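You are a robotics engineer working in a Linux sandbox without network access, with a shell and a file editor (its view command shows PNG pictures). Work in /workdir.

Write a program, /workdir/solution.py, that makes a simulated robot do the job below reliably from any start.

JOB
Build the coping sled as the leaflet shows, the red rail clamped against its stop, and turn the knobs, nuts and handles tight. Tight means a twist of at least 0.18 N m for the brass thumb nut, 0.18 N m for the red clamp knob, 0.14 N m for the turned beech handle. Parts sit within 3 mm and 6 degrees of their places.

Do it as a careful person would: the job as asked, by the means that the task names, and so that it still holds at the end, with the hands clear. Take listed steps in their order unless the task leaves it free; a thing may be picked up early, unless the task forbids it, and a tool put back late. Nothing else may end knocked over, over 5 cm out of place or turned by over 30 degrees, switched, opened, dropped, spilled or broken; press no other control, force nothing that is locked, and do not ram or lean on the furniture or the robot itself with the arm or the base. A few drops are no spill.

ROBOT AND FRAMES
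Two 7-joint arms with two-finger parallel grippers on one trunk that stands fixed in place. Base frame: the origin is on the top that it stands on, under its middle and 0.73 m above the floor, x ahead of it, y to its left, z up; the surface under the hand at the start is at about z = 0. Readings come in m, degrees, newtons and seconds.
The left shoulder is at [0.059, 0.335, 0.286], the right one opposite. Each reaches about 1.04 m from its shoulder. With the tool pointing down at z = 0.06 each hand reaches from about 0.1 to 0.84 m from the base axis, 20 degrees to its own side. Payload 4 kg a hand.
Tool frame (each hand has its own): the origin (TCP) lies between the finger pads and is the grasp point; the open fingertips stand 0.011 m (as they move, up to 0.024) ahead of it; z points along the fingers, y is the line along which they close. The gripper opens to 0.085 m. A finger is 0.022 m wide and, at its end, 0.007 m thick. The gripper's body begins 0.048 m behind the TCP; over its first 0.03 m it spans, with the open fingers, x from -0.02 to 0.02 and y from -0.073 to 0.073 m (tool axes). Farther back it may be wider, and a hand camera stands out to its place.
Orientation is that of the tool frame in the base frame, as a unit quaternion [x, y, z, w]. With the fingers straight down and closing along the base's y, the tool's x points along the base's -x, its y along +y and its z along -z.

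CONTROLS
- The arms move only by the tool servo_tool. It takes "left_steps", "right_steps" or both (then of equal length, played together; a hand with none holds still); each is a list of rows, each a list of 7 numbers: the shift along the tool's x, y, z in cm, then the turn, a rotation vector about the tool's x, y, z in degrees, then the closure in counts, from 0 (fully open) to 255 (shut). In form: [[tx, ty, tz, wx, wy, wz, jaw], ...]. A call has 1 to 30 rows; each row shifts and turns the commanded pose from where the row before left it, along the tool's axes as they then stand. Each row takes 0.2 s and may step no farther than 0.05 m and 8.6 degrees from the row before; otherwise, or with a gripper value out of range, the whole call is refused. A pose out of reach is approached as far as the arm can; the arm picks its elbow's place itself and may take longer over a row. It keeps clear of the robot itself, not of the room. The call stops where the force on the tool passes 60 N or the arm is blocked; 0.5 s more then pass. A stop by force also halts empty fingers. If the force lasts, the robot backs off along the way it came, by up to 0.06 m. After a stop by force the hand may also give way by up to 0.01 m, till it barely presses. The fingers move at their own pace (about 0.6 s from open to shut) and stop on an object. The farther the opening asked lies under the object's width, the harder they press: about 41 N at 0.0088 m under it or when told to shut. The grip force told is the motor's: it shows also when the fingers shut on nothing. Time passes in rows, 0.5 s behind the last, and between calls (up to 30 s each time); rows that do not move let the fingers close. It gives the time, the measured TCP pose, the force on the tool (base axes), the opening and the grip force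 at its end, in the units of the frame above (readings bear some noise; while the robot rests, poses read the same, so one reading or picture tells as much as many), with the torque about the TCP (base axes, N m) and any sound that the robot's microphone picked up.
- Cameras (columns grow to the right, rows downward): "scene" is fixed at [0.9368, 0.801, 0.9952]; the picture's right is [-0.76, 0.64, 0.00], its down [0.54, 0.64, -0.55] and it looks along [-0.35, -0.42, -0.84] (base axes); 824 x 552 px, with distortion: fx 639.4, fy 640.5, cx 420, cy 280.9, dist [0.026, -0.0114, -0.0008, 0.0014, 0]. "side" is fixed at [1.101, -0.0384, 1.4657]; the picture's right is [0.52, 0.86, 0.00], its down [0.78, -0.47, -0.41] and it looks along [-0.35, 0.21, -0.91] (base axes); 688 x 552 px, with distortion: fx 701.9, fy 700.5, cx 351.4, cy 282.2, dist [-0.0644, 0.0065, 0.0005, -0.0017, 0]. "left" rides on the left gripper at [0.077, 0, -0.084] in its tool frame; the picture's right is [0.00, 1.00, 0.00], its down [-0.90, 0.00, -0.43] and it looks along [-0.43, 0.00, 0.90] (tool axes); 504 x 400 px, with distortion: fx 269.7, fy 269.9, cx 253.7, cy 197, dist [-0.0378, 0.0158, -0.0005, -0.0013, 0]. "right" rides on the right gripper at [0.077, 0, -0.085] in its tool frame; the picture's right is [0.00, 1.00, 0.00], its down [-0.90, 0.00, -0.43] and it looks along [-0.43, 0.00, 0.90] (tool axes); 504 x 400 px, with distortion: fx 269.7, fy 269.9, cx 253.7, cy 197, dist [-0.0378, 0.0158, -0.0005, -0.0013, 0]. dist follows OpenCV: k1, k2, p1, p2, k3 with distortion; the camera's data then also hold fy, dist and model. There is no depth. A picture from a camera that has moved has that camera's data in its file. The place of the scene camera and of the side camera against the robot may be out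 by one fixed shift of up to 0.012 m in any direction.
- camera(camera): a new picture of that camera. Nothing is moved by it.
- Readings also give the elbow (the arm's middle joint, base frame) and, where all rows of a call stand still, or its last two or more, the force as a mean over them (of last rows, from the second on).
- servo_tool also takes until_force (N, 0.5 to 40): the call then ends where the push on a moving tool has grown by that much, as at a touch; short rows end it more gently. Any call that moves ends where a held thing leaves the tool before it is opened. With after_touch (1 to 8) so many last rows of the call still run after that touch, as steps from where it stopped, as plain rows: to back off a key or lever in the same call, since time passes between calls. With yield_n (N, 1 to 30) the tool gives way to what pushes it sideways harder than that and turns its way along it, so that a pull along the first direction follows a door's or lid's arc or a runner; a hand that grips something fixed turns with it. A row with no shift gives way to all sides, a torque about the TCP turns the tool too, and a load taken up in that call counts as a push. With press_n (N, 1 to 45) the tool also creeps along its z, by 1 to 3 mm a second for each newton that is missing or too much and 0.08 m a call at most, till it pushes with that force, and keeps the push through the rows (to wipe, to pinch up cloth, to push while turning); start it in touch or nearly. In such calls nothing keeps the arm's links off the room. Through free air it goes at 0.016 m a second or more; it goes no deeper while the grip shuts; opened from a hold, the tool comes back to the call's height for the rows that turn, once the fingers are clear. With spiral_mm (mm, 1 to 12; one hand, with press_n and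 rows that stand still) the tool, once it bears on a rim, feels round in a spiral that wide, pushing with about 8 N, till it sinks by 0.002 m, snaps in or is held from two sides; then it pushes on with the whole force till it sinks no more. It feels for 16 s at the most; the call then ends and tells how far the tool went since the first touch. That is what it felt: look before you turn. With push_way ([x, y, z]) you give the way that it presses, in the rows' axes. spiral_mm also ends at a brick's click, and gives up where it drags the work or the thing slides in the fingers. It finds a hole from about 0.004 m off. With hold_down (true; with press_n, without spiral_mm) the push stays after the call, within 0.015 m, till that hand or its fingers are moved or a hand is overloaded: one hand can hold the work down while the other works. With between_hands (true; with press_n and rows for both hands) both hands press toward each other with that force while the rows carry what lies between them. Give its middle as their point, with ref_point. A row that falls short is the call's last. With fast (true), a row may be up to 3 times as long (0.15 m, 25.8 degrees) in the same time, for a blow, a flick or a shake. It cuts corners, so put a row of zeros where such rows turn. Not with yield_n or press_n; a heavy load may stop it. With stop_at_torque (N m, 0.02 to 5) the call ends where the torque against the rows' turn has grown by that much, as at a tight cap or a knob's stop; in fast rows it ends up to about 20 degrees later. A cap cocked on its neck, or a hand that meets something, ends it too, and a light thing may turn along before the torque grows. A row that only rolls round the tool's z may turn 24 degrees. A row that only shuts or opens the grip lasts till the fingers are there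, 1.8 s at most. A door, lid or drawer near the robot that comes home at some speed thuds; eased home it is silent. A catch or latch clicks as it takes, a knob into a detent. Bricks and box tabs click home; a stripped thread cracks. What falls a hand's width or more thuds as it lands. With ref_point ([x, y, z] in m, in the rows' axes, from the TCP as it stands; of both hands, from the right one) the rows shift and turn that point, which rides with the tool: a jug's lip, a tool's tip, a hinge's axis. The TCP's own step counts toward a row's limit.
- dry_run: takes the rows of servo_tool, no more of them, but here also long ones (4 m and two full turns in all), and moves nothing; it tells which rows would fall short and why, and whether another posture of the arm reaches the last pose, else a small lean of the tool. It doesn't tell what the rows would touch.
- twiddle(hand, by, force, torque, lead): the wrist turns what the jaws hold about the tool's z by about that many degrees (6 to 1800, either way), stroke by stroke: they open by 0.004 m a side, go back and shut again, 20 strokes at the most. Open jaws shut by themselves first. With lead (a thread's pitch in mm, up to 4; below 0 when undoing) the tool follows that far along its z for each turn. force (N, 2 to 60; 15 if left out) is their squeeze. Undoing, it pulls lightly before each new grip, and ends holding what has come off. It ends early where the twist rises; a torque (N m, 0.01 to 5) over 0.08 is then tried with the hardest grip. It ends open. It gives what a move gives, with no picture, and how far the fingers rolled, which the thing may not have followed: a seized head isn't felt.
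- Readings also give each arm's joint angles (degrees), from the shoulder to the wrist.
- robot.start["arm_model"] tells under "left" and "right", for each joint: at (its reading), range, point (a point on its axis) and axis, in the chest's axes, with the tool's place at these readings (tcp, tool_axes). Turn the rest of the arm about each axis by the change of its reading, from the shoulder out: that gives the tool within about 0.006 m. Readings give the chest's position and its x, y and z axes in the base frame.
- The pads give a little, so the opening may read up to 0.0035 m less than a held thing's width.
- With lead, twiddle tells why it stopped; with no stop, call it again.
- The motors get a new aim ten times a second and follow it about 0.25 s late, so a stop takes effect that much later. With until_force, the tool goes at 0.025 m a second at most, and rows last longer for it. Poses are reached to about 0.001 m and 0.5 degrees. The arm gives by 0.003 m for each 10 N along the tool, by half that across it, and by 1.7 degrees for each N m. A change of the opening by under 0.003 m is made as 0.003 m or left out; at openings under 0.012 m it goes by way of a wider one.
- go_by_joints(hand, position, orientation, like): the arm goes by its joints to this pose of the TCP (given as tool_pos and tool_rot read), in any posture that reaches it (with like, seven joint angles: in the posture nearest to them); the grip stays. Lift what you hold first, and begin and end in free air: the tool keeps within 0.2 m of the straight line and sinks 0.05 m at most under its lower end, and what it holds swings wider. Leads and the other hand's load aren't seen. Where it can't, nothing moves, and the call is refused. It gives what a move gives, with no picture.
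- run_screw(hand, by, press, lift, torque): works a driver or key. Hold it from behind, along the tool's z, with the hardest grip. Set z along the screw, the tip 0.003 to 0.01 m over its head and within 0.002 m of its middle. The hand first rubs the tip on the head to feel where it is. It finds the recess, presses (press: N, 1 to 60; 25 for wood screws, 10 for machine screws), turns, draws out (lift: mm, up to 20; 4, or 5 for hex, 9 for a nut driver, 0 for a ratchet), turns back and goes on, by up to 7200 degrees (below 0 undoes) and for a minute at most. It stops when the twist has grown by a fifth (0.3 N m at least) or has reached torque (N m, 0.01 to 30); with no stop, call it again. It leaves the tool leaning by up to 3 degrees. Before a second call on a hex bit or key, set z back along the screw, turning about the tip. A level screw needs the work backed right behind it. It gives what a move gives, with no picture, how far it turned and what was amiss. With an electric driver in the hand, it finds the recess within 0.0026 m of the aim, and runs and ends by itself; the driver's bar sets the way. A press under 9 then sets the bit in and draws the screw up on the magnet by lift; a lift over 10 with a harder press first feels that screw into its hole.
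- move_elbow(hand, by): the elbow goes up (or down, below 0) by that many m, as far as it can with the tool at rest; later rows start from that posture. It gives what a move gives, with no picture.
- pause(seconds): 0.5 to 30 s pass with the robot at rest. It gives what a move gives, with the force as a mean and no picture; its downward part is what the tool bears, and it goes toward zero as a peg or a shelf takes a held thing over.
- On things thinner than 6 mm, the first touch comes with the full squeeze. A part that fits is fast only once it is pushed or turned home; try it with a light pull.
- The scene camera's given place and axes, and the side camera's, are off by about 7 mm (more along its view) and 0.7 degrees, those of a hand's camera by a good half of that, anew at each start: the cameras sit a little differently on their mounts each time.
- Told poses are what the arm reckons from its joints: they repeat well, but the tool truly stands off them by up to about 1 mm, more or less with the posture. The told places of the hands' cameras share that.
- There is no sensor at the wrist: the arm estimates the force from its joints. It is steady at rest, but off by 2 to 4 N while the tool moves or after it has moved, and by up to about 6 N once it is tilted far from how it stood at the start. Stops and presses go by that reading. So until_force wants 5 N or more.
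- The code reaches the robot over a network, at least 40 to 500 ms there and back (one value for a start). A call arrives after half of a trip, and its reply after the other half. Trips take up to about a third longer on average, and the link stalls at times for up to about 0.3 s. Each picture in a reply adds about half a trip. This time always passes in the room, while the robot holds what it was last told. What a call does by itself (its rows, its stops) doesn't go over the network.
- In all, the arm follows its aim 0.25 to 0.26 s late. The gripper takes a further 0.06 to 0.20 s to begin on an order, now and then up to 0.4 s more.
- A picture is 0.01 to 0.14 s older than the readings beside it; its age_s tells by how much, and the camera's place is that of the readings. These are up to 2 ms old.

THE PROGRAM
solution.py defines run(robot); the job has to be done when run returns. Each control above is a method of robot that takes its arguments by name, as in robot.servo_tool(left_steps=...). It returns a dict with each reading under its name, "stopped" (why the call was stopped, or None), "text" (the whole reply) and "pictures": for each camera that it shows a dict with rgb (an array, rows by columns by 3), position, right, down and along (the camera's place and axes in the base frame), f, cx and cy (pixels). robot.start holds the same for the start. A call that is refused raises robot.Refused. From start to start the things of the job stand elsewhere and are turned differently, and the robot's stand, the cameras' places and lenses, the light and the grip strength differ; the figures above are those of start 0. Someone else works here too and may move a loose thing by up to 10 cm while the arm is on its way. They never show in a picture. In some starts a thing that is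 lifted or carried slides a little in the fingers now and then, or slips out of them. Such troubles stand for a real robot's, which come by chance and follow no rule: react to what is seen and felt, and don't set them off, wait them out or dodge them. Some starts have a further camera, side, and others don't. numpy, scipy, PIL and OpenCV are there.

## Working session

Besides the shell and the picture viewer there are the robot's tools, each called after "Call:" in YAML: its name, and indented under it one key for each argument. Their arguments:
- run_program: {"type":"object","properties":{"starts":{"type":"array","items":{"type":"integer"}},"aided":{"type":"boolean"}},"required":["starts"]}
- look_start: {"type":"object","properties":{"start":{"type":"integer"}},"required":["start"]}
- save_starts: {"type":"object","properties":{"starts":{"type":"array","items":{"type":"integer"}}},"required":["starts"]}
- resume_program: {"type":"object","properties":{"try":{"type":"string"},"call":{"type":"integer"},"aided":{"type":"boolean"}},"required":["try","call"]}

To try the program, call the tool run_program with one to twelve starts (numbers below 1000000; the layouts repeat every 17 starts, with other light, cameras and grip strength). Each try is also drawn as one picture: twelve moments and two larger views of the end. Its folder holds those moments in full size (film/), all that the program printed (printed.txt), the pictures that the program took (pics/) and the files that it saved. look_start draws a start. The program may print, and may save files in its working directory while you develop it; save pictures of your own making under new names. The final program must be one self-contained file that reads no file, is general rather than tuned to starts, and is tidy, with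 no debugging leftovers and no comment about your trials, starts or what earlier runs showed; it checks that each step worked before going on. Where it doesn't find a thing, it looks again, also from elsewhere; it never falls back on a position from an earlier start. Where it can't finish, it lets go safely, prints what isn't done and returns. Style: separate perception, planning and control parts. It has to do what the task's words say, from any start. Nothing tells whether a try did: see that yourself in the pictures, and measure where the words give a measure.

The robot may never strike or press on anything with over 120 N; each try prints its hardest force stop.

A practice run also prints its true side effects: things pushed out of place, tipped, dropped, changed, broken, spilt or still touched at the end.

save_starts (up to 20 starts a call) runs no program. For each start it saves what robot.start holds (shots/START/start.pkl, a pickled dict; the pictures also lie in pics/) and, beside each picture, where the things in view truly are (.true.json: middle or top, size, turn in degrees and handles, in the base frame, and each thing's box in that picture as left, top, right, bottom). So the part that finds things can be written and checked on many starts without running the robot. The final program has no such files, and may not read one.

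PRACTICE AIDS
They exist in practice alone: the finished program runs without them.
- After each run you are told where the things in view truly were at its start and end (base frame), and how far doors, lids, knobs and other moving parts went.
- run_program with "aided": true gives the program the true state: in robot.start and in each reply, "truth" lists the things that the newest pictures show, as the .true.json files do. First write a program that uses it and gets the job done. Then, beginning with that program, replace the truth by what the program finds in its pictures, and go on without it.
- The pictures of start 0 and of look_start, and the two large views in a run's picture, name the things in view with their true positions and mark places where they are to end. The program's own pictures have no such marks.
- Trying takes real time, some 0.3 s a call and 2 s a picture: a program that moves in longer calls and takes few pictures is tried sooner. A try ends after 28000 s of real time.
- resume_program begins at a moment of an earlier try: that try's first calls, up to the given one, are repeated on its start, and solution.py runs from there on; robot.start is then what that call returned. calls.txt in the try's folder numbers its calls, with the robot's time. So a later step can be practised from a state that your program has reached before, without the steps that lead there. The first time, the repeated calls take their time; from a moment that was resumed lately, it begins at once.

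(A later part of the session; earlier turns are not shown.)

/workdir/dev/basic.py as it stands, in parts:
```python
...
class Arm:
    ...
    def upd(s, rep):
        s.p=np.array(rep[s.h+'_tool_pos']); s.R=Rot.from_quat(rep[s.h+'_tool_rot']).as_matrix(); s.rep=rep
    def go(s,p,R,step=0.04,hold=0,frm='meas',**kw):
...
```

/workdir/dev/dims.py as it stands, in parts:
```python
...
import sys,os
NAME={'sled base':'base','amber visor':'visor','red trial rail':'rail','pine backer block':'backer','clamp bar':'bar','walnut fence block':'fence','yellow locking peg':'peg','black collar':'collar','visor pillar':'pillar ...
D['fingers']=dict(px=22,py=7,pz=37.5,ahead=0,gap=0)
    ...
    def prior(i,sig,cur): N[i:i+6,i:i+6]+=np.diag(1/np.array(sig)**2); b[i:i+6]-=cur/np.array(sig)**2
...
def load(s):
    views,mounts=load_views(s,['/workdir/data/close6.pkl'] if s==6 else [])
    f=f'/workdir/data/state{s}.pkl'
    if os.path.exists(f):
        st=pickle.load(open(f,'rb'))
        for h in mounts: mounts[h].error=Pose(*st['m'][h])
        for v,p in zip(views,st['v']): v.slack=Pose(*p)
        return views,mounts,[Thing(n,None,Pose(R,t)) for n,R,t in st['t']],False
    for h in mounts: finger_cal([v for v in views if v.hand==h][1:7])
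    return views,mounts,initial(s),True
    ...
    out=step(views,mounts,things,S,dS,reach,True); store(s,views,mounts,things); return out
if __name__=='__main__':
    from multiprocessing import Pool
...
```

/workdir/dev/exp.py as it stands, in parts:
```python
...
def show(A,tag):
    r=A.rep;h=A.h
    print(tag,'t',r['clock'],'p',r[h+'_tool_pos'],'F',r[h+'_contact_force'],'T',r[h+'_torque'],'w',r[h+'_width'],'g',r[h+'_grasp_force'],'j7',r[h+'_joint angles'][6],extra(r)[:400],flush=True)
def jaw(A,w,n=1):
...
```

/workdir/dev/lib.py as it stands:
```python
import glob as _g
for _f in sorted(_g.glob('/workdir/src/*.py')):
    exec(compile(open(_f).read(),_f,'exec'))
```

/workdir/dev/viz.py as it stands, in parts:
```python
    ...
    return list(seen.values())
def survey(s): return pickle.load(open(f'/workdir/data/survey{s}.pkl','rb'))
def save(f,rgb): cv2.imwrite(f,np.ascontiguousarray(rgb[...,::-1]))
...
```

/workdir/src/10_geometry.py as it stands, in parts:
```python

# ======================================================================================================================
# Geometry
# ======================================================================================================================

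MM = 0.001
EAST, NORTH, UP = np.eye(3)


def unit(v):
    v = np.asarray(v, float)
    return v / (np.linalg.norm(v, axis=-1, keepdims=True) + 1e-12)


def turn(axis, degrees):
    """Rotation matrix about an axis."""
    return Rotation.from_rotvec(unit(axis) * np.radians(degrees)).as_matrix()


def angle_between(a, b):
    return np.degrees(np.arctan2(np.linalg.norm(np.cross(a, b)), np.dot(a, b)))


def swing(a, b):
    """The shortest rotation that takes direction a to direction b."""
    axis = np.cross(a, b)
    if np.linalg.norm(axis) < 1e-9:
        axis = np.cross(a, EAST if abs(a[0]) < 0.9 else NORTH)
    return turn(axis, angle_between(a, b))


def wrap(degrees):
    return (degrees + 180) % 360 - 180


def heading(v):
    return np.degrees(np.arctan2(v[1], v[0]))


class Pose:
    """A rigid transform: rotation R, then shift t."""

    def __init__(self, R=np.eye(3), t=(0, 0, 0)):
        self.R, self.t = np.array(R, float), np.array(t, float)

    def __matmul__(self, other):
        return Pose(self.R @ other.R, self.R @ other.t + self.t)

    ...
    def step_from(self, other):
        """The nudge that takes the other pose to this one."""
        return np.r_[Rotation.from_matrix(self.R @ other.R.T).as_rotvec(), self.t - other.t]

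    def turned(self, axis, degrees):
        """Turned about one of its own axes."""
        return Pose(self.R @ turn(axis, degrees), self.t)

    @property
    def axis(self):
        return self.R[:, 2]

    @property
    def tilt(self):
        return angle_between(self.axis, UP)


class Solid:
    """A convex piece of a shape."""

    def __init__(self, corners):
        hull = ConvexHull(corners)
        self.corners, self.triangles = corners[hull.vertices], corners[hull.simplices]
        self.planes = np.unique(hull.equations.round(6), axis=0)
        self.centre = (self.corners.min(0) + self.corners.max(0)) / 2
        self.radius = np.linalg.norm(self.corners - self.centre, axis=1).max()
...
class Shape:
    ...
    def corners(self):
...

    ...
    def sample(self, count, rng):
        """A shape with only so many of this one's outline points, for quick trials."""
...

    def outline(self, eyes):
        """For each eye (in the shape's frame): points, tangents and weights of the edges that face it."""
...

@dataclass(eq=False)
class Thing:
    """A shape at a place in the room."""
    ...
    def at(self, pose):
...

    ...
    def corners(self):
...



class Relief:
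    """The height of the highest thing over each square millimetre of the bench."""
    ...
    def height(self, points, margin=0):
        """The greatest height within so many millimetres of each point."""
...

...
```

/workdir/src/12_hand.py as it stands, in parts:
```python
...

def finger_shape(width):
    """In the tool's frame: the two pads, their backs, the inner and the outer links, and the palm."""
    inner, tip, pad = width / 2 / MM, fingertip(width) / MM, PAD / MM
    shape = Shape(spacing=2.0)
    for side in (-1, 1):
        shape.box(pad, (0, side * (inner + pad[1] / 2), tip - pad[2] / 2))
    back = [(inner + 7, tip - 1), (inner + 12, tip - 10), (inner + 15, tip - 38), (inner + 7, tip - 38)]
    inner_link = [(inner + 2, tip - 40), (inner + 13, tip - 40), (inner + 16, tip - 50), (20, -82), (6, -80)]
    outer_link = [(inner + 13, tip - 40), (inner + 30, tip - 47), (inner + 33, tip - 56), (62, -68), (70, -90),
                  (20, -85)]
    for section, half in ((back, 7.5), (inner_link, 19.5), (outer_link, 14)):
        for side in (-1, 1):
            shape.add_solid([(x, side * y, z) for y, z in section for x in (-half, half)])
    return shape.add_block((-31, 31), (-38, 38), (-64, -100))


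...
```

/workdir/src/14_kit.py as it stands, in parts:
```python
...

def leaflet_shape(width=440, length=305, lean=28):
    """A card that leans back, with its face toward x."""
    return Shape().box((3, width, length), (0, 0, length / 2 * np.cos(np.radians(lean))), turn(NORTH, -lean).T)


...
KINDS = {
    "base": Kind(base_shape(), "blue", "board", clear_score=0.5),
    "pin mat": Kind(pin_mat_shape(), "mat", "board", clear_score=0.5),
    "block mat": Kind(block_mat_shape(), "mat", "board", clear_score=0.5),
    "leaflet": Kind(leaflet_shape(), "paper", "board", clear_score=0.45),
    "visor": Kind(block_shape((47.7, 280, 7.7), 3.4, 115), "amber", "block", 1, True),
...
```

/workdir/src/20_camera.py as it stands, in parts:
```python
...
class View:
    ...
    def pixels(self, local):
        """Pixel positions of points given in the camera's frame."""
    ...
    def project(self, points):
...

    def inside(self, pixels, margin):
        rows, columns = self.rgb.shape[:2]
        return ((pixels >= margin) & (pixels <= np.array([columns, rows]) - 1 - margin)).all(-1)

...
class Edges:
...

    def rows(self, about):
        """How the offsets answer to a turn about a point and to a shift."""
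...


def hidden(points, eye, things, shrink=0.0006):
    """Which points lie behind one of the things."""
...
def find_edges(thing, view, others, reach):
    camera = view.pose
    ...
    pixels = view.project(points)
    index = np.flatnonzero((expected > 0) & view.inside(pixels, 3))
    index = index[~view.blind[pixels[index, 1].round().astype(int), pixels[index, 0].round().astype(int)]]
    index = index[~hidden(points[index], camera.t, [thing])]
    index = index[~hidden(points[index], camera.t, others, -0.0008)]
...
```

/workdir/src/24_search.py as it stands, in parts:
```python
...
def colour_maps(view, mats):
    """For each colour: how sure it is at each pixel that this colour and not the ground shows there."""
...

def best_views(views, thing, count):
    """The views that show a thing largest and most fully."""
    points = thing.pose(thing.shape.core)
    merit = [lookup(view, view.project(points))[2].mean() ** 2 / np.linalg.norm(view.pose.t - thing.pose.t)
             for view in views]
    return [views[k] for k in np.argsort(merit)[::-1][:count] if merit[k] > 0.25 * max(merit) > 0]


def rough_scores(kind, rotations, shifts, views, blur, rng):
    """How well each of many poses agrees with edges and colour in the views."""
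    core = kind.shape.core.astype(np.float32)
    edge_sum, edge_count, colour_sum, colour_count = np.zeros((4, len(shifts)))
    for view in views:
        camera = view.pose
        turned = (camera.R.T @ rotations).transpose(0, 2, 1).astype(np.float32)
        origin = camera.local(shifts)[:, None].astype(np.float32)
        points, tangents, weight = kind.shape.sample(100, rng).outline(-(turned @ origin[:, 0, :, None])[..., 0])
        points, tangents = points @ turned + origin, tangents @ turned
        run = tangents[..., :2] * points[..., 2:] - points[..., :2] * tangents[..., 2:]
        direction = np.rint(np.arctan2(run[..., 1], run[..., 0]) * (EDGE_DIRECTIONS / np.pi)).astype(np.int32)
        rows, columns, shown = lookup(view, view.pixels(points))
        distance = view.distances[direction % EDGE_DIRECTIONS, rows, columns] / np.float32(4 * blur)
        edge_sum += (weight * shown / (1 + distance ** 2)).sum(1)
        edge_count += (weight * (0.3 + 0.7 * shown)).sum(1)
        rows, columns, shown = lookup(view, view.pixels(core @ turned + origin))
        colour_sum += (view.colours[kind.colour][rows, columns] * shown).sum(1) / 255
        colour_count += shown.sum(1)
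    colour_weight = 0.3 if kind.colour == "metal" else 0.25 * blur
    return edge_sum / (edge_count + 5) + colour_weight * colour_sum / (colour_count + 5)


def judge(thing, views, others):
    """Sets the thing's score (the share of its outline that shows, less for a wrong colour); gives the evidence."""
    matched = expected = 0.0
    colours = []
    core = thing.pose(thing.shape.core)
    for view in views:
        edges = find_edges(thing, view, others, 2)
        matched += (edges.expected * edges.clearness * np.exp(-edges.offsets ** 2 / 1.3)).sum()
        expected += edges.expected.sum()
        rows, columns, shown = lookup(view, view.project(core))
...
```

View /tmp/a.png

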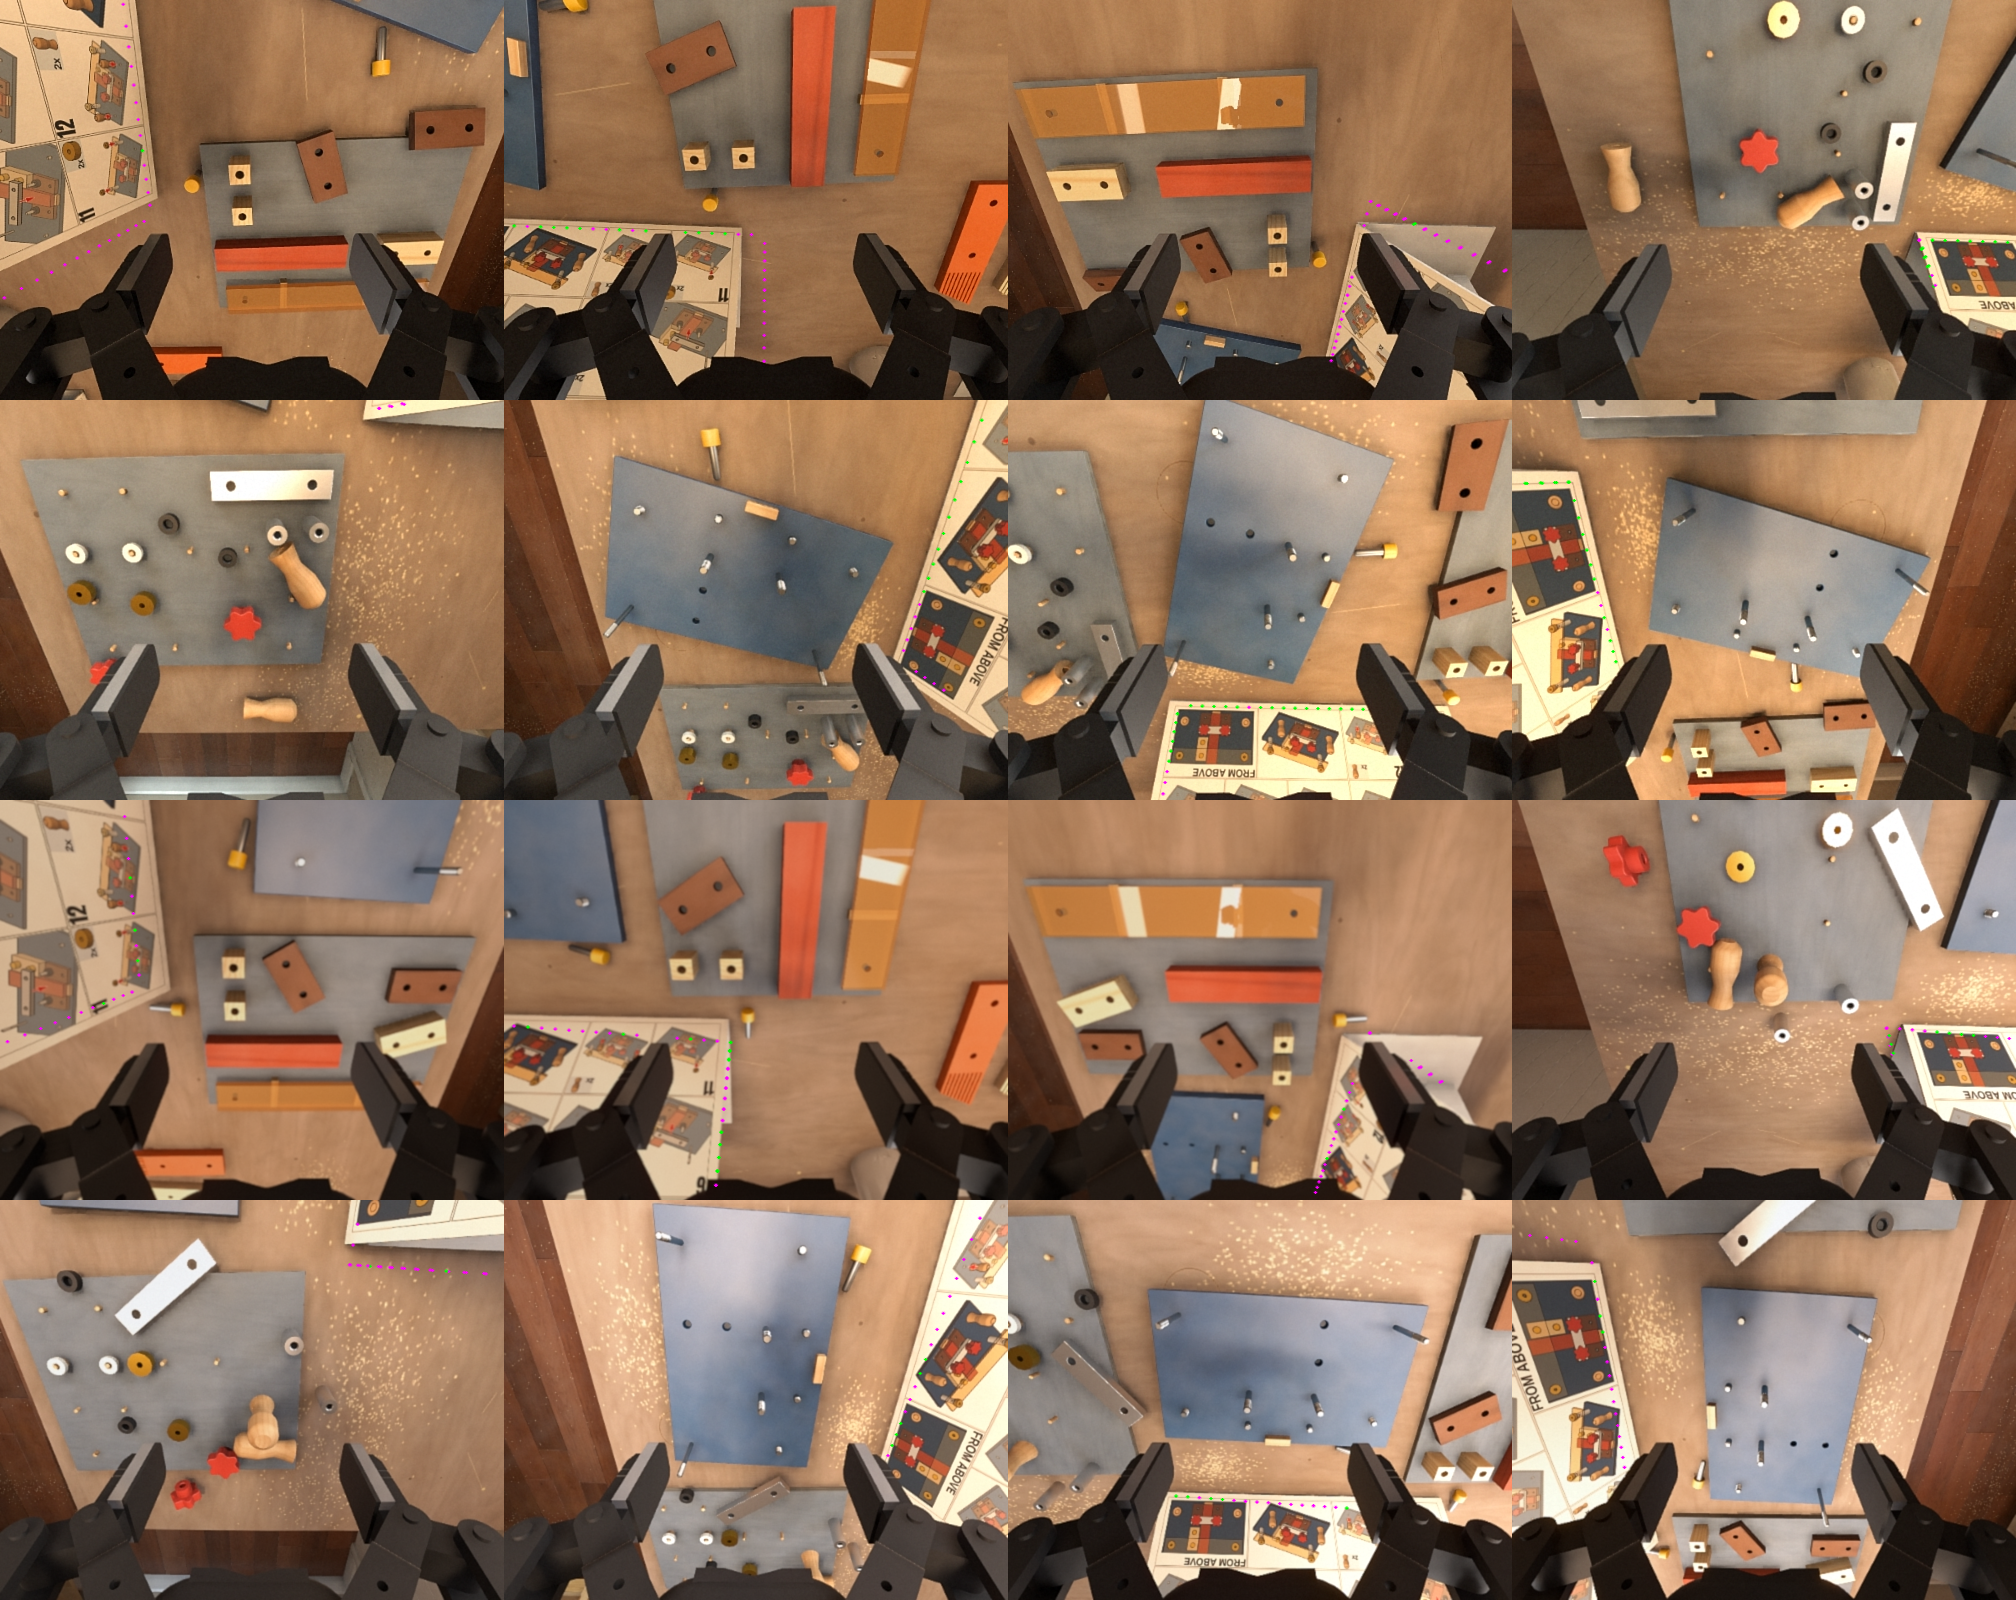

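```bash
cd /workdir && python3 - <<'E'
p='src/14_kit.py'; s=open(p).read()
s=s.replace("width=440, length=305, lean=28","width=420, length=297, lean=25")
open(p,'w').write(s)

old=open('src/20_camera.py').read()
a=old.index('    @property\n    def pose(self):'); b=old.index('@dataclass\nclass Edges')
middle=old[a:b].rstrip()+'\n'
rest=old[b:]
head='''

# ======================================================================================================================
# Perception
# ======================================================================================================================

# Each colour as the middle and the spread of log(R/G), log(G/B) and log brightness, with the mats' grey as zero.
COLOURS = {
    "bench": ((0.20, 0.21, 0.0), (0.035, 0.03, 0.25)),
    "mat": ((0.0, 0.0, 0.0), (0.03, 0.025, 0.14)),
    "blue": ((-0.15, -0.17, 0.0), (0.06, 0.05, 0.4)),
    "paper": ((0.05, 0.13, 0.3), (0.035, 0.04, 0.35)),
    "amber": ((0.33, 0.54, 0.0), (0.04, 0.06, 0.3)),
    "orange": ((0.72, 0.38, -0.1), (0.1, 0.06, 0.4)),
    "walnut": ((0.38, 0.30, -0.25), (0.04, 0.04, 0.35)),
    "pine": ((0.13, 0.30, 0.45), (0.06, 0.06, 0.3)),
    "red": ((0.9, 0.1, -0.1), (0.22, 0.08, 0.4)),
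    "beech": ((0.28, 0.40, 0.2), (0.05, 0.06, 0.3)),
    "brass": ((0.27, 0.95, -0.2), (0.09, 0.2, 0.6)),
    "yellow": ((0.22, 1.0, 0.3), (0.11, 0.35, 0.4)),
    "white": ((0.02, 0.05, 0.6), (0.04, 0.04, 0.17)),
    "black": ((0.06, 0.05, -0.8), (0.05, 0.05, 0.3)),
    "metal": ((0.04, 0.04, 0.3), (0.05, 0.05, 0.45)),
}
GROUND_COLOURS = ("bench", "mat", "blue")
EDGE_DIRECTIONS = 8


@dataclass
class Mount:
    """Where a hand's camera sits on its tool as told, what the pictures show that to be off by, and its colour cast."""
    told: Pose
    error: Pose = Pose()
    cast: tuple = (0.0, 0.0)


def camera_pose(picture):
    left, _, right = np.linalg.svd(np.array([picture[key] for key in ("right", "down", "along")], float).T)
    return Pose(left @ right, picture["position"])


class View:
    """One picture of a hand's camera."""

    def __init__(self, picture, mount, width):
        self.smooth = cv2.GaussianBlur(np.asarray(picture["rgb"], np.float32), (0, 0), 0.6)
        self.size = self.smooth.shape[:2]
        self.focal = np.array([picture["f"], picture.get("fy", picture["f"])])
        self.middle = np.array([picture["cx"], picture["cy"]])
        self.distortion = np.array(picture.get("dist", np.zeros(5)), float)
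        self.told, self.mount, self.width = camera_pose(picture), mount, width
        self.slack = Pose()  # how far the arm stood off its told pose for this picture
        self.colour_maps = {}

    @property
    def tool(self):
        return self.told @ self.slack @ self.mount.told.inverse()

    @property
    def fingers(self):
        return Thing("fingers", finger_shape(self.width), self.tool)

'''
middle=middle.replace("""        rows, columns = self.rgb.shape[:2]
        return ((pixels >= margin) & (pixels <= np.array([columns, rows]) - 1 - margin)).all(-1)""","""        return ((pixels >= margin) & (pixels <= np.array(self.size[::-1]) - 1 - margin)).all(-1)""")
more='''
    def cells(self, pixels):
        """Row and column of each pixel, and whether the picture shows the room there."""
        rows = (pixels[..., 1] + 0.5).clip(0, self.size[0] - 1).astype(np.int32)
        columns = (pixels[..., 0] + 0.5).clip(0, self.size[1] - 1).astype(np.int32)
        return rows, columns, self.inside(pixels, 1) & ~self.blind[rows, columns]

    def silhouette(self, pose, solids, margin):
        """The pixels that solids at a pose cover."""
        mask = np.zeros(self.size, np.uint8)
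        placed = self.pose.inverse() @ pose
        for solid in solids:
            points = placed(solid.corners)
            if solid.radius > 0.06 or points[:, 2].min() < 0.01:
                points = np.linspace(points[:, None], points[None], 16).reshape(-1, 3)
                points = points[(np.abs(points[:, :2]).max(1) < 1.9 * points[:, 2])]
            if len(points) > 2:
                cv2.fillConvexPoly(mask, cv2.convexHull(self.pixels(points).round().astype(np.int32)), 1)
        return cv2.dilate(mask, np.ones((2 * margin + 1,) * 2, np.uint8)) > 0

    @functools.cached_property
    def blind(self):
        """The pixels that the hand itself covers."""
        return self.silhouette(self.tool, self.fingers.shape.solids, 3)

    @functools.cached_property
    def tints(self):
        """Log(R/G), log(G/B) and the log brightness against the surroundings, at each pixel."""
        logs = np.log(self.smooth + 8)
        light = logs.mean(-1)
        coarse = np.where(self.blind, np.median(light[~self.blind]), light)[::4, ::4]
        around = cv2.resize(cv2.medianBlur((coarse * 45).astype(np.uint8), 25), self.size[::-1]) / np.float32(45)
        return np.dstack([logs[..., 0] - logs[..., 1], logs[..., 1] - logs[..., 2], light - around])

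    def density(self, colour):
        middle, spread = np.float32(COLOURS[colour])
        miss = (((self.tints - middle - np.float32([*self.mount.cast, 0])) / spread) ** 2).sum(-1)
        return (1 + miss / 6) ** -4.5 / spread.prod()

    @functools.cached_property
    def ground_density(self):
        return 2 * sum(self.density(colour) for colour in GROUND_COLOURS) + 3

    def colour(self, name):
        """How sure it is (0 to 255) at each pixel that this colour and not the bare ground shows there."""
        if name not in self.colour_maps:
            density = self.density(name)
            share = 2 * density / self.ground_density if name in GROUND_COLOURS else \\
                density / (density + self.ground_density)
            self.colour_maps[name] = (255 * share).astype(np.uint8)
        return self.colour_maps[name]

    @functools.cached_property
    def edge_distances(self):
        """For each of several directions: how far (in quarter pixels) each pixel lies from an edge that runs so."""
        roots = cv2.GaussianBlur(np.sqrt(self.smooth + 4), (0, 0), 0.7)
        across, down = cv2.Sobel(roots, -1, 1, 0), cv2.Sobel(roots, -1, 0, 1)
        channel = (across ** 2 + down ** 2).argmax(-1)[..., None]
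        across, down = (np.take_along_axis(slope, channel, -1)[..., 0] * 200 for slope in (across, down))
        low = max(2.2 * np.median(np.hypot(across, down)), 110)
        edges = cv2.Canny(across.astype(np.int16), down.astype(np.int16), low, 1.8 * low, L2gradient=True) > 0
        direction = (np.arctan2(down, across) / np.pi + 0.5) * EDGE_DIRECTIONS
        maps = []
        for k in range(EDGE_DIRECTIONS):
            alike = np.abs((direction - k + EDGE_DIRECTIONS / 2) % EDGE_DIRECTIONS - EDGE_DIRECTIONS / 2) < 0.95
            maps.append(cv2.distanceTransform((~(edges & alike)).astype(np.uint8), cv2.DIST_L2, 3))
        return (np.array(maps) * 4).clip(0, 255).astype(np.uint8)


'''
rest=rest.replace("    index = index[~view.blind[pixels[index, 1].round().astype(int), pixels[index, 0].round().astype(int)]]\n","    if thing.name != \"fingers\":\n        index = index[view.cells(pixels[index])[2]]\n")
rest=rest.replace('''    def rows(self, about):''','''    def matches(self, scale):
        return (self.expected * self.clearness * np.exp(-(self.offsets / scale) ** 2)).sum()

    def rows(self, about):''')
open('src/20_camera.py','w').write(head+middle+more+rest)

open('src/22_fit.py','w').write('''

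def near(pose, degrees, shift, axes=np.eye(3)):
    """A prior that keeps a fit near a pose, with the spreads of its turns about and its shifts along the axes."""
    spreads = np.r_[np.broadcast_to(np.radians(degrees), 3), np.broadcast_to(shift, 3)]
    rows = np.kron(np.eye(2), axes.T) * 2 / spreads[:, None]
    return lambda fitted: (rows, rows @ pose.step_from(fitted))


def levelled(pose):
    """The nearest pose that stands level on the bench."""
    return Pose(swing(pose.axis, UP) @ pose.R, pose.t * (1, 1, 0))


def on_bench(pose):
    """The prior of a board."""
    return near(levelled(pose), (0.02, 0.02, 90), (1, 1, 0.00005))(pose)


def fit(thing, views, others=(), prior=None, reaches=(5, 3, 2, 2, 1.5)):
    """Moves a thing until its outline lies on the edges in the views. The prior gives (rows, misses) for a pose."""
    for reach in reaches:
        normal, right = np.diag([30.0] * 3 + [3e4] * 3), np.zeros(6)
        for view in views:
            edges = find_edges(thing, view, others, reach)
            rows, weights = edges.rows(thing.pose.t), edges.weights(0.7 * reach)
            normal += rows.T @ (rows * weights[:, None])
            right += rows.T @ (edges.offsets * weights)
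        if prior:
            rows, misses = prior(thing.pose)
            normal += rows.T @ rows
            right += rows.T @ misses
        thing = thing.at(thing.pose.nudged(np.linalg.solve(normal, right)))
    return thing


def judge(thing, views, others):
    """Sets the thing's score (the share of its outline that shows, less for a wrong colour); gives the evidence."""
    matched = expected = 0.0
    colours = []
    core = thing.pose(thing.shape.core)
    for view in views:
        edges = find_edges(thing, view, others, 2)
        matched += edges.matches(1.15)
        expected += edges.expected.sum()
        rows, columns, shown = view.cells(view.project(core))
        shown &= ~hidden(core, view.pose.t, others)
        colours += list(view.colour(thing.kind.colour)[rows, columns][shown] / 255)
    colour = (np.sum(colours) + 0.5) / (len(colours) + 3)
    enough = 0.05 if thing.kind.colour == "metal" else 0.4
    thing.score = matched / (expected + 5) * (0.4 + 0.6 * min(colour / enough, 1))
    return (thing.score - 0.3) * expected


def camera_rows(edges, view):
    """How the offsets answer to a turn and a shift of the camera along its own axes."""
    return -edges.rows(view.pose.t) @ np.kron(np.eye(2), view.told.R)


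def mount_prior(mount):
    return near(Pose(), 0.8, 0.008)(mount.error)


def align_with_fingers(views):
    """A first measure of where one hand's camera sits, from where its own fingers show."""
    mount, fingers = views[0].mount, [view.fingers for view in views]

    def agreement(shift):
        mount.error = Pose(t=shift)
        return sum(find_edges(thing, view, [], 3).matches(2.8) for thing, view in zip(fingers[:3], views))

    steps = np.arange(-8, 9, 2) * MM
    mount.error = Pose(t=max(itertools.product(steps, steps, (-0.005, 0, 0.005)), key=agreement))
    for reach in (4, 3, 2, 2, 1.5, 1.5):
        rows, misses = mount_prior(mount)
        normal, right = rows.T @ rows, rows.T @ misses
        for thing, view in zip(fingers, views):
            edges = find_edges(thing, view, [], reach)
            rows, weights = camera_rows(edges, view), edges.weights(0.7 * reach) / len(views)
            normal += rows.T @ (rows * weights[:, None])
            right += rows.T @ (edges.offsets * weights)
        mount.error = mount.error.nudged(np.linalg.solve(normal, right))


def colour_cast(views):
    """A camera's colour cast, from the bare bench, the mats and the base, which fill most of its pictures."""
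    seen = np.vstack([view.tints[~view.blind][::173, :2] for view in views])
    middles = np.array([COLOURS[name][0][:2] for name in GROUND_COLOURS])

    def likelihood(cast):
        misses = ((seen[:, None] - middles - cast) ** 2).sum(-1)
        return np.log(0.02 + np.exp(-misses / 0.045 ** 2) @ (1, 0.6, 0.2)).sum()

    cast = np.array(max(itertools.product(np.arange(-0.24, 0.25, 0.03), repeat=2), key=likelihood))
    for radius in (0.07, 0.05, 0.04):
        misses = np.vstack([seen - middle - cast for middle in middles[:2]])
        cast += np.median(misses[np.linalg.norm(misses, axis=1) < radius], axis=0)
    return tuple(cast)


def calibrate(views, things, reaches):
    """Fits the cameras' mounts, each view's slack and the things' poses together."""
    mounts = list({id(view.mount): view.mount for view in views}.values())
    fitted = [thing for thing in things if thing.name != "leaflet"]
    block = {id(item): np.arange(6 * k, 6 * k + 6) for k, item in enumerate(mounts + views + fitted)}

    def add(items, rows, misses, weights=1.0):
        index = np.concatenate([block[id(item)] for item in items])
        normal[np.ix_(index, index)] += (rows.T * weights) @ rows
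        right[index] += (rows.T * weights) @ misses

    for reach in reaches:
        normal, right = np.zeros((6 * len(block),) * 2), np.zeros(6 * len(block))
        for mount in mounts:
            add([mount], *mount_prior(mount))
        for thing in fitted:
            add([thing], *(on_bench if thing.kind.form == "board" else near(thing.pose, 10, 0.02))(thing.pose))
        for view in views:
            add([view], *near(Pose(), 0.07, 0.0006)(view.slack))
            edges = find_edges(view.fingers, view, [], reach)
            add([view.mount], camera_rows(edges, view), edges.offsets, 0.3 * edges.weights(0.6 * reach))
            for thing in fitted:
                if view.inside(view.project(thing.pose.t), -150):
                    edges = find_edges(thing, view, [other for other in things if other is not thing], reach)
                    rows = np.hstack([camera_rows(edges, view)] * 2 + [edges.rows(thing.pose.t)])
                    add([view.mount, view, thing], rows, edges.offsets, edges.weights(0.6 * reach))
        step = np.linalg.solve(normal, right)
        for mount in mounts:
            mount.error = mount.error.nudged(step[block[id(mount)]])
        for view in views:
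            view.slack = view.slack.nudged(step[block[id(view)]])
        for thing in fitted:
            thing.pose = thing.pose.nudged(step[block[id(thing)]])
''')

open('src/24_search.py','w').write('''

def best_views(views, thing, count):
    """The views that show a thing largest and most fully."""
    points = thing.pose(thing.shape.core)
    merit = [view.cells(view.project(points))[2].mean() ** 2 / np.linalg.norm(view.pose.t - thing.pose.t)
             for view in views]
    return [views[k] for k in np.argsort(merit)[::-1][:count] if merit[k] > 0.25 * max(merit) > 0]


def rough_scores(kind, poses, views, blur, rng):
    """How well each of many poses agrees with edges and colour in the views."""
    core = kind.shape.core.astype(np.float32)
    edge_sum, edge_count, colour_sum, colour_count = np.zeros((4, len(poses.t)))
    for view in views:
        camera = view.pose
        turned = (camera.R.T @ poses.R).transpose(0, 2, 1).astype(np.float32)
        origin = camera.local(poses.t)[:, None].astype(np.float32)
        points, tangents, weight = kind.shape.sample(100, rng).outline(-(turned @ origin[:, 0, :, None])[..., 0])
        points, tangents = points @ turned + origin, tangents @ turned
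        run = tangents[..., :2] * points[..., 2:] - points[..., :2] * tangents[..., 2:]
        direction = np.rint(np.arctan2(run[..., 1], run[..., 0]) * (EDGE_DIRECTIONS / np.pi)).astype(np.int32)
        rows, columns, shown = view.cells(view.pixels(points))
        distance = view.edge_distances[direction % EDGE_DIRECTIONS, rows, columns] / np.float32(4 * blur)
        edge_sum += (weight * shown / (1 + distance ** 2)).sum(1)
        edge_count += (weight * (0.3 + 0.7 * shown)).sum(1)
        rows, columns, shown = view.cells(view.pixels(core @ turned + origin))
        colour_sum += (view.colour(kind.colour)[rows, columns] * shown).sum(1) / 255
        colour_count += shown.sum(1)
    colour_weight = 0.2 if kind.colour == "metal" else 0.25 * blur
    return edge_sum / (edge_count + 5) + colour_weight * colour_sum / (colour_count + 5)


def evolve(poses, score, spreads, blurs, rng, families=12, children=14):
    """The best few poses, best first, after the best of a crowd have bred for some generations."""
    for generation, blur in enumerate(blurs):
        scores = score(poses, blur)
        if generation == 0:
            best = np.argsort(-scores)[:families]
        else:
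            best = scores.reshape(families, children).argmax(1) + np.arange(families) * children
        parents = poses[best[np.argsort(-scores[best])]]
        steps = rng.normal(size=(families, children, 6)) * blur @ spreads
        steps[:, 0] = 0
        poses = parents[np.repeat(np.arange(families), children)].nudged(steps.reshape(-1, 6))
    return [parents[k] for k in range(families)]


def resting_poses(kind, spot, ground, count, rng):
    """Random poses in which a thing might rest near a spot."""
    if kind.form == "round":
        tilt = rng.choice([0, 180, 90, 82, -1], count, p=[0.25, 0.1, 0.3, 0.05, 0.3])
        tilt = np.where(tilt < 0, np.degrees(np.arccos(rng.uniform(-1, 1, count))), tilt)
        spin = rng.uniform(0, 360, count)
    elif kind.form == "block":
        tilt = rng.choice([0, 90, -1], count, p=[0.6, 0.1, 0.3])
        spin = np.where(tilt == 90, 0, rng.uniform(0, 360, count))
        tilt = np.where(tilt < 0, rng.uniform(0, 25, count), tilt)
    else:
        tilt = spin = np.zeros(count)
    rotations = Rotation.from_euler("ZYZ", np.c_[rng.uniform(0, 360, count), tilt, spin], degrees=True).as_matrix()
    shifts = np.c_[spot[:2] + rng.normal(0, 0.002 + 0.12 * kind.shape.radius, (count, 2)), np.zeros(count)]
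    if kind.form != "board":
        under = ground.height(shifts + rng.normal(0, 0.003, (count, 3)))
        shifts -= (rotations @ kind.shape.solids[0].centre) * (1, 1, 0)
        shifts[:, 2] = under - (kind.shape.corners @ rotations[:, 2].T).min(0)
        shifts[:, 2] += (rng.random(count) < 0.3) * rng.uniform(0, 0.012, count)
        shifts[:, 2] -= (tilt % 90 != 0) * rng.random(count) * under.clip(0, 0.009)
    return Pose(rotations, shifts)


def same_pose(kind, a, b, shift, degrees):
    axis = 2 if kind.form == "round" else 1
    apart = angle_between(a.R[:, axis], b.R[:, axis])
    if kind.either_way_up:
        apart = min(apart, 180 - apart)
    return np.linalg.norm(a.t - b.t) < shift and apart < degrees


def neighbours(thing, things):
    return [other for other in things if other is not thing and
            np.linalg.norm(other.pose.t - thing.pose.t) < other.shape.radius + thing.shape.radius + 0.06]


def find_near(name, spot, views, known, ground, rng, effort=1):
    """The best fitting pose of a kind of thing near a spot: a crowd of poses evolves, and its best are fitted."""
    kind = KINDS[name]
    guess = Thing(name, kind.shape, Pose(t=spot))
    views, others, size = best_views(views, guess, 5), neighbours(guess, known), kind.shape.radius
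    if len(views) < 2:
        return guess
    free = np.array([0, 0, 1, 1, 1, 0] if kind.form == "board" else [0.6, 0.6, 1, 1, 1, 0.7])
    crowd = evolve(resting_poses(kind, spot, ground, 900 * effort, rng),
                   lambda poses, blur: rough_scores(kind, poses, views, blur, rng),
                   np.diag(free * 0.0005 * np.repeat([1 / size, 1], 3)),
                   (8, 8, 5, 4, 3, 2, 2, 1.5) if size > 0.055 else (4, 3, 3, 2, 2, 1.5, 1.5), rng, 12 * effort)
    starts = []
    for pose in crowd:
        if len(starts) < 2 + effort and not any(same_pose(kind, pose, other, 0.004, 20) for other in starts):
            starts.append(pose)
    if kind.form == "board":
        starts += [starts[0].turned(UP, yaw) for yaw in (90, 180, 270)]
    found = [fit(guess.at(pose), views, others, on_bench if kind.form == "board" else None,
                 (8, 5, 3, 2, 1.5) if size > 0.055 else (3, 2, 2, 1.5)) for pose in starts]
    best = max(found, key=lambda thing: judge(thing, views, others))
    if kind.form == "round" and not kind.either_way_up:
        centre = kind.shape.solids[0].centre * (name != "handle")
        flipped = fit(best.at(best.pose @ Pose(turn(EAST, 180), 2 * centre)), views, others, None, (3, 2, 2, 1.5))
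        best = max((best, flipped), key=lambda thing: judge(thing, views, others))
    if kind.either_way_up and best.pose.tilt > 90:
        best.pose = best.pose.turned(NORTH, 180)
    return best


def find_leaflet(views, rng):
    """The leaflet by its paper's colour: its print has too many edges of its own."""
    shape = KINDS["leaflet"].shape
    face = shape.solids[0].corners[shape.solids[0].corners[:, 2].argsort()]
    foot, up, across = face[:4].mean(0), unit(face[4:].mean(0) - face[:4].mean(0)), np.ptp(face[:, 1]) / 2

    def score(poses, blur):
        band = 0.004 * blur
        side, rise = rng.uniform(-across - band, across + band, 40 * 4), rng.uniform(-band, 0.22, 40 * 4)
        side[:40], side[40:80] = (sign * across + rng.uniform(-band, band, 40) for sign in (-1, 1))
        rise[80:140] = rng.uniform(-band, band, 60)
        sign = np.where((np.abs(side) < across) & (rise > 0), 1, -1)
        points = foot + np.outer(side, NORTH) + np.outer(rise, up)
        points, total = points @ poses.R.transpose(0, 2, 1) + poses.t[:, None], 0
        for view in views:
            rows, columns, shown = view.cells(view.project(points))
            paper = view.colour("paper")[rows, columns] / 255 - view.colour("bench")[rows, columns] / 255
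            total = total + (shown * paper * sign).sum(1)
        return total

    count = 1200
    start = Pose(Rotation.from_euler("z", rng.uniform(-35, 35, (count, 1)), degrees=True).as_matrix(),
                 rng.uniform((0.15, -0.3, 0), (0.45, 0.6, 0), (count, 3)))
    spreads = np.diag([0, 0, 0.006, 0.001, 0.002, 0])
    pose = evolve(start, score, spreads, (20, 14, 10, 7, 5, 4, 3, 2, 2, 1.5), rng, 5, 30)[0]
    return Thing("leaflet", shape, pose, 1.0)


def likely_spots(name, views, known, ground, area, by_colour):
    """Places in the area where the views agree on the thing's colour, or on edges, that no known thing explains."""
    kind = KINDS[name]
    step = 0.006 if kind.form == "board" else 0.003
    grid = np.stack(np.meshgrid(np.arange(*area[0], step), np.arange(*area[1], step), [0.0], indexing="ij"), -1)[:, :, 0]
    extent = np.ptp(kind.shape.solids[0].corners, axis=0)
    heights = {0.008} if kind.form == "board" else {min(extent) / 2, kind.height / 2 + kind.shape.solids[0].centre[2]}
    if name in ("washer", "visor", "pillar"):
        heights.add(kind.height + 0.008 * (name != "pillar"))
    floor = ground.height(grid)
    points = grid + (floor + np.array(sorted(heights))[:, None, None])[..., None] * UP
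    total, seen = np.zeros((2,) + points.shape[:-1])
    for view in views:
        explained = np.zeros(view.size, bool)
        for thing in known:
            plate = thing.kind.form == "board" and thing.name != "leaflet" and kind.form != "board"
            explained |= view.silhouette(thing.pose, thing.shape.solids[int(plate):], 2)
        signs = view.colour(kind.colour) / 255 if by_colour else view.edge_distances.min(0) < 14
        rows, columns, shown = view.cells(view.project(points))
        weight = (shown & ~explained[rows, columns]) * 0.08 / ((points - view.pose.t) ** 2).sum(-1)
        total += weight * signs[rows, columns]
        seen += weight
    blur = 0.28 * np.sqrt(extent[0] * extent[1]) / step
    merit = np.max([cv2.GaussianBlur(share, (0, 0), blur) for share in total / (seen + 0.7)], axis=0)
    peaks = np.argwhere((merit == ndimage.maximum_filter(merit, 7)) & (merit > 0.03))
    return [grid[cell] + UP * (floor[cell] + 0.012) for cell in sorted(map(tuple, peaks), key=lambda c: -merit[c])]


def promising(name, spots, views, ground, rng):
    """The spots in the order of a quick trial of poses at each."""
    kind = KINDS[name]

    def trial(spot):
        close = best_views(views, Thing(name, kind.shape, Pose(t=spot)), 4)
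        return rough_scores(kind, resting_poses(kind, spot, ground, 400, rng), close, 2.5, rng).max()

    return sorted(spots, key=trial, reverse=True)


def overlaps(thing, other):
    """Whether two finds claim the same space."""
    return any((b.distance(a.pose(a.shape.core)) < 0).mean() > 0.25 for a, b in ((thing, other), (other, thing)))


def find_all(name, wanted, views, known, ground, area, rng, thorough):
    """Up to so many things of one kind in the area, besides the known ones. Only a thorough search gives weak finds."""
    kind, found = KINDS[name], []
    spots = likely_spots(name, views, known, ground, area, True)[:12 if thorough else wanted + 3]
    if thorough and kind.form != "board":
        spots += likely_spots(name, views, known, ground, area, False)[:30]
        spots = promising(name, spots, views, ground, rng)[:wanted + 5]
    for spot in spots:
        clear = [thing for thing in found if thing.score > kind.clear_score]
        if len(clear) >= wanted:
            break
        if any(thing.distance(spot[None])[0] < 0.004 for thing in clear):
            continue
        thing = find_near(name, spot, views, known, ground, rng, 2 if thorough else 1)
        if thing.score > kind.clear_score - 0.15 * thorough and not any(overlaps(thing, other) for other in known):
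            if all(thing.score > other.score for other in found if overlaps(thing, other)):
                found = [other for other in found if not overlaps(thing, other)] + [thing]
    return sorted(found, key=lambda thing: -thing.score)[:wanted]
''')

open('src/26_scene.py','w').write('''

BENCH_AREA = ((0.30, 0.78), (-0.37, 0.80))


class Scene:
    """What is known of the bench: the things on it, and how the hands' cameras see them."""

    def __init__(self):
        self.things = []
        self.rng = np.random.default_rng(0)

    def named(self, name):
        return [thing for thing in self.things if thing.name == name]

    @property
    def base(self):
        return self.named("base")[0]

    def missing(self, held=None):
        counts = {name: kind.count - len(self.named(name)) - (name == held) for name, kind in KINDS.items()}
        return {name: count for name, count in counts.items() if count > 0}

    def relief(self, without=None):
        return Relief([thing for thing in self.things if thing is not without])

    def ground(self):
        """What a loose thing may lie on."""
        return Relief([thing for thing in self.things if thing.name != "leaflet" and
                       (thing.kind.form == "board" or thing.on_base and thing.kind.form == "block")], True)

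    def learn(self, views):
        """Calibrates the cameras on the first views of the bench and finds everything in them."""
        for mount in {id(view.mount): view.mount for view in views}.values():
            own = [view for view in views if view.mount is mount]
            align_with_fingers(own[:6])
            mount.cast = colour_cast(own)
        self.things = [find_leaflet(views, self.rng)]
        self.search(views, BENCH_AREA, ["base", "pin mat", "block mat"])
        calibrate(views, self.things, (5, 4, 3, 2))
        self.search(views, BENCH_AREA)
        calibrate(views, self.things, (2, 1.5))

    def search(self, views, area, names=None, held=None):
        """Looks in the views for what is missing: first for plain cases, then thoroughly."""
        for thorough in (False, True):
            for name, count in self.missing(held and held.name).items():
                if names is None or name in names:
                    known = self.things + [held.at(view.tool @ held.pose) for view in views if held]
                    self.things += find_all(name, count, views, known, self.ground(), area, self.rng, thorough)
''')

p='src/10_geometry.py'; s=open(p).read()
a=s.index('class Pose:'); b=s.index('class Solid:')
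s=s[:a]+'''def rotate(R, v):
    return (R @ np.asarray(v, float)[..., None])[..., 0]


class Pose:
    """A rigid transform, rotation R and then shift t, or an array of them."""

    def __init__(self, R=np.eye(3), t=(0, 0, 0)):
        self.R, self.t = np.asarray(R, float), np.asarray(t, float)

    def __matmul__(self, other):
        return Pose(self.R @ other.R, rotate(self.R, other.t) + self.t)

    def __getitem__(self, index):
        return Pose(self.R[index], self.t[index])

    def __call__(self, points):
        return np.asarray(points) @ self.R.T + self.t

    def local(self, points):
        return (np.asarray(points) - self.t) @ self.R

    def inverse(self):
        back = self.R.swapaxes(-1, -2)
        return Pose(back, -rotate(back, self.t))

    def shifted(self, by):
        return Pose(self.R, self.t + by)

    def turned(self, axis, degrees):
        """Turned about one of its own axes."""
        return Pose(self.R @ turn(axis, degrees), self.t)

    def nudged(self, step):
        """Turned about its own origin by step[:3] (radians) and shifted by step[3:], both in the outer frame."""
        return Pose(Rotation.from_rotvec(step[..., :3]).as_matrix() @ self.R, self.t + step[..., 3:])

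    def step_from(self, other):
        """The nudge that takes the other pose to this one."""
        return np.r_[Rotation.from_matrix(self.R @ other.R.T).as_rotvec(), self.t - other.t]

    @property
    def axis(self):
        return self.R[..., 2]

    @property
    def tilt(self):
        return angle_between(self.axis, UP)


def stacked(poses):
    return Pose([pose.R for pose in poses], [pose.t for pose in poses])


'''+s[b:]
s=s.replace("np.linalg.norm(np.cross(a, b)), np.dot(a, b))","np.linalg.norm(np.cross(a, b), axis=-1), np.sum(a * b, axis=-1))")
open(p,'w').write(s)
p='src/12_hand.py'; s=open(p).read()
s=s.replace("def finger_shape(width):","@functools.lru_cache(64)\ndef finger_shape(width):")
open(p,'w').write(s)
E
cd dev && cat > draw.py <<'E'
from lib import *
import pickle, json, glob
NAME={'sled base':'base','amber visor':'visor','red trial rail':'rail','pine backer block':'backer','clamp bar':'bar','walnut fence block':'fence','yellow locking peg':'peg','black collar':'collar','visor pillar':'pillar','nylon washer':'washer','brass thumb nut':'nut'}
def overlay(view,things,scale=2,others=None,gain=1.0,label=False):
    im=cv2.resize(np.clip(view.smooth*gain,0,255).astype(np.uint8),None,fx=scale,fy=scale,interpolation=cv2.INTER_CUBIC)
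    for t in things:
        e=find_edges(t,view,[o for o in (things if others is None else others) if o is not t],2)
        uv=(view.project(e.points)+0.5)*scale-0.5
        good=e.clearness*np.exp(-e.offsets**2/2)
        for (u,v),g in zip(uv,good): cv2.circle(im,(int(round(u*8)),int(round(v*8))),8 if scale>1 else 5,(0,255,0) if g>0.4 else (255,0,255),-1,cv2.LINE_AA,3)
        if label and len(uv): cv2.putText(im,f'{t.name[:4]}{t.score:.2f}',(int(uv[:,0].min()),int(uv[:,1].min())-3),0,0.4,(255,255,0),1)
    return im
def patch(view,things,centre,half=40,scale=3,gain=1.0,others=None):
    im=overlay(view,things,scale,others=others,gain=gain); u,v=(view.project(centre)*scale).astype(int); h=half*scale
    im=cv2.copyMakeBorder(im,h,h,h,h,0); u=int(np.clip(u,0,504*scale)); v=int(np.clip(v,0,400*scale))
    return im[v:v+2*h,u:u+2*h]
def tile(ims,cols):
    ims=list(ims); h=max(i.shape[0] for i in ims); w=max(i.shape[1] for i in ims)
    ims=[cv2.copyMakeBorder(i,0,h-i.shape[0],0,w-i.shape[1],0) for i in ims]
    while len(ims)%cols: ims.append(np.zeros_like(ims[0]))
    return np.vstack([np.hstack(ims[k:k+cols]) for k in range(0,len(ims),cols)])
def save(f,rgb): cv2.imwrite(f,np.ascontiguousarray(rgb[...,::-1]))
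def truth(s):
    seen={}
    for f in glob.glob(f'/workdir/shots/{s%17}/pics/*.true.json'):
        for t in json.load(open(f))['things']: seen[(t['name'],tuple(t['centre']))]=t
    return list(seen.values())
def tool_of(h,r): return Pose(Rotation.from_quat(r[h+'_tool_rot']).as_matrix(),r[h+'_tool_pos'])
def load_views(s):
    S=pickle.load(open(f'/workdir/data/survey{s}.pkl','rb')); mounts={}; views=[]
    for h,p,r in S:
        if h not in mounts: mounts[h]=Mount(tool_of(h,r).inverse()@camera_pose(p))
        views.append(View(p,mounts[h],r[h+'_width']))
    return views[2:],mounts
def store_scene(s,sc,views,mounts):
    pickle.dump(dict(m={h:(m.error.R,m.error.t,m.cast) for h,m in mounts.items()},v=[(v.slack.R,v.slack.t) for v in views],t=[(t.name,t.pose.R,t.pose.t,t.score) for t in sc.things]),open(f'/workdir/data/scene{s}.pkl','wb'))
def load_scene(s,with_views=False):
    st=pickle.load(open(f'/workdir/data/scene{s}.pkl','rb')); sc=Scene(); sc.things=[Thing(n,KINDS[n].shape,Pose(R,t),q) for n,R,t,q in st['t']]
    if not with_views: return sc
    views,mounts=load_views(s)
    for h,m in mounts.items(): m.error=Pose(*st['m'][h][:2]); m.cast=st['m'][h][2]
    for v,p in zip(views,st['v']): v.slack=Pose(*p)
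    return sc,views,mounts
def against_truth(s,things):
    msg=''
    for t in truth(s):
        n=NAME[t['name']]; c=np.array(t['centre'])*[1,1,n!='base']
        d=min([(np.linalg.norm(k.pose.t-c),k.pose.tilt) for k in things if k.name==n]+[(9,0)])
        f=(lambda a:min(a,180-a)) if KINDS[n].either_way_up else (lambda a:a)
        if d[0]>0.0028 or abs(f(d[1])-f(t['tilt']))>4: msg+=f" [{n} off {d[0]*1000:.0f} tilt {d[1]:.0f}/{t['tilt']}]"
    return msg
E
cat > t4.py <<'E'
from draw import *
import time,sys
def detect(s):
    t0=time.time(); views,mounts=load_views(s); sc=Scene(); sc.learn(views); store_scene(s,sc,views,mounts)
    old=pickle.load(open(f'/workdir/data/state{s}.pkl','rb'))['m']
    dm=max(np.linalg.norm(mounts[h].error.t-old[h][1]) for h in mounts)*1000
    lf=sc.named('leaflet')[0].pose
    return f"{s} t={time.time()-t0:.0f} dm={dm:.1f} leaf {lf.t[:2].round(3)} {heading(lf.R[:,0]):.0f} miss={sc.missing()} "+' '.join(f'{k.name[:3]}{k.score:.2f}'.replace('0.','.') for k in sc.things if k.score<k.kind.clear_score+0.04)+against_truth(s,sc.things)
if __name__=='__main__':
    from multiprocessing import Pool
    with Pool(2) as P:
        for r in P.imap(detect,eval(sys.argv[1])): print(r,flush=True)
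E
export OMP_NUM_THREADS=1 OPENBLAS_NUM_THREADS=1; time python3 t4.py "[3,10,2,7]"
```

```text
3 t=35 dm=0.2 leaf [0.304 0.252] 32 miss={} pin.52 blo.48
10 t=116 dm=3.9 leaf [0.314 0.129] -2 miss={'base': 1, 'pin mat': 1, 'block mat': 1, 'bar': 1, 'peg': 1, 'collar': 1} fen.62 vis.52 rai.55 fen.50 bac.51 kno.46 kno.39 han.47 han.41 nut.53 nut.52 peg.42 col.52 was.54 was.53 pil.46 pil.42 [base off 9000 tilt 0/0] [visor off 4 tilt 0/0] [rail off 4 tilt 0/0] [backer off 4 tilt 1/0] [bar off 9000 tilt 0/0] [fence off 5 tilt 1/0] [peg off 202 tilt 79/82] [collar off 4 tilt 4/0] [pillar off 4 tilt 2/0] [washer off 4 tilt 3/0] [fence off 4 tilt 0/0] [peg off 5 tilt 79/82] [collar off 171 tilt 4/0] [pillar off 5 tilt 0/0] [washer off 4 tilt 3/0] [nut off 4 tilt 2/0]
2 t=27 dm=0.1 leaf [0.282 0.252] 5 miss={} pin.41 blo.50
7 t=36 dm=0.2 leaf [0.274 0.178] 6 miss={'knob': 2} pin.47 pil.54
real	1m56.494s
user	3m28.873s
sys	0m2.625s
```

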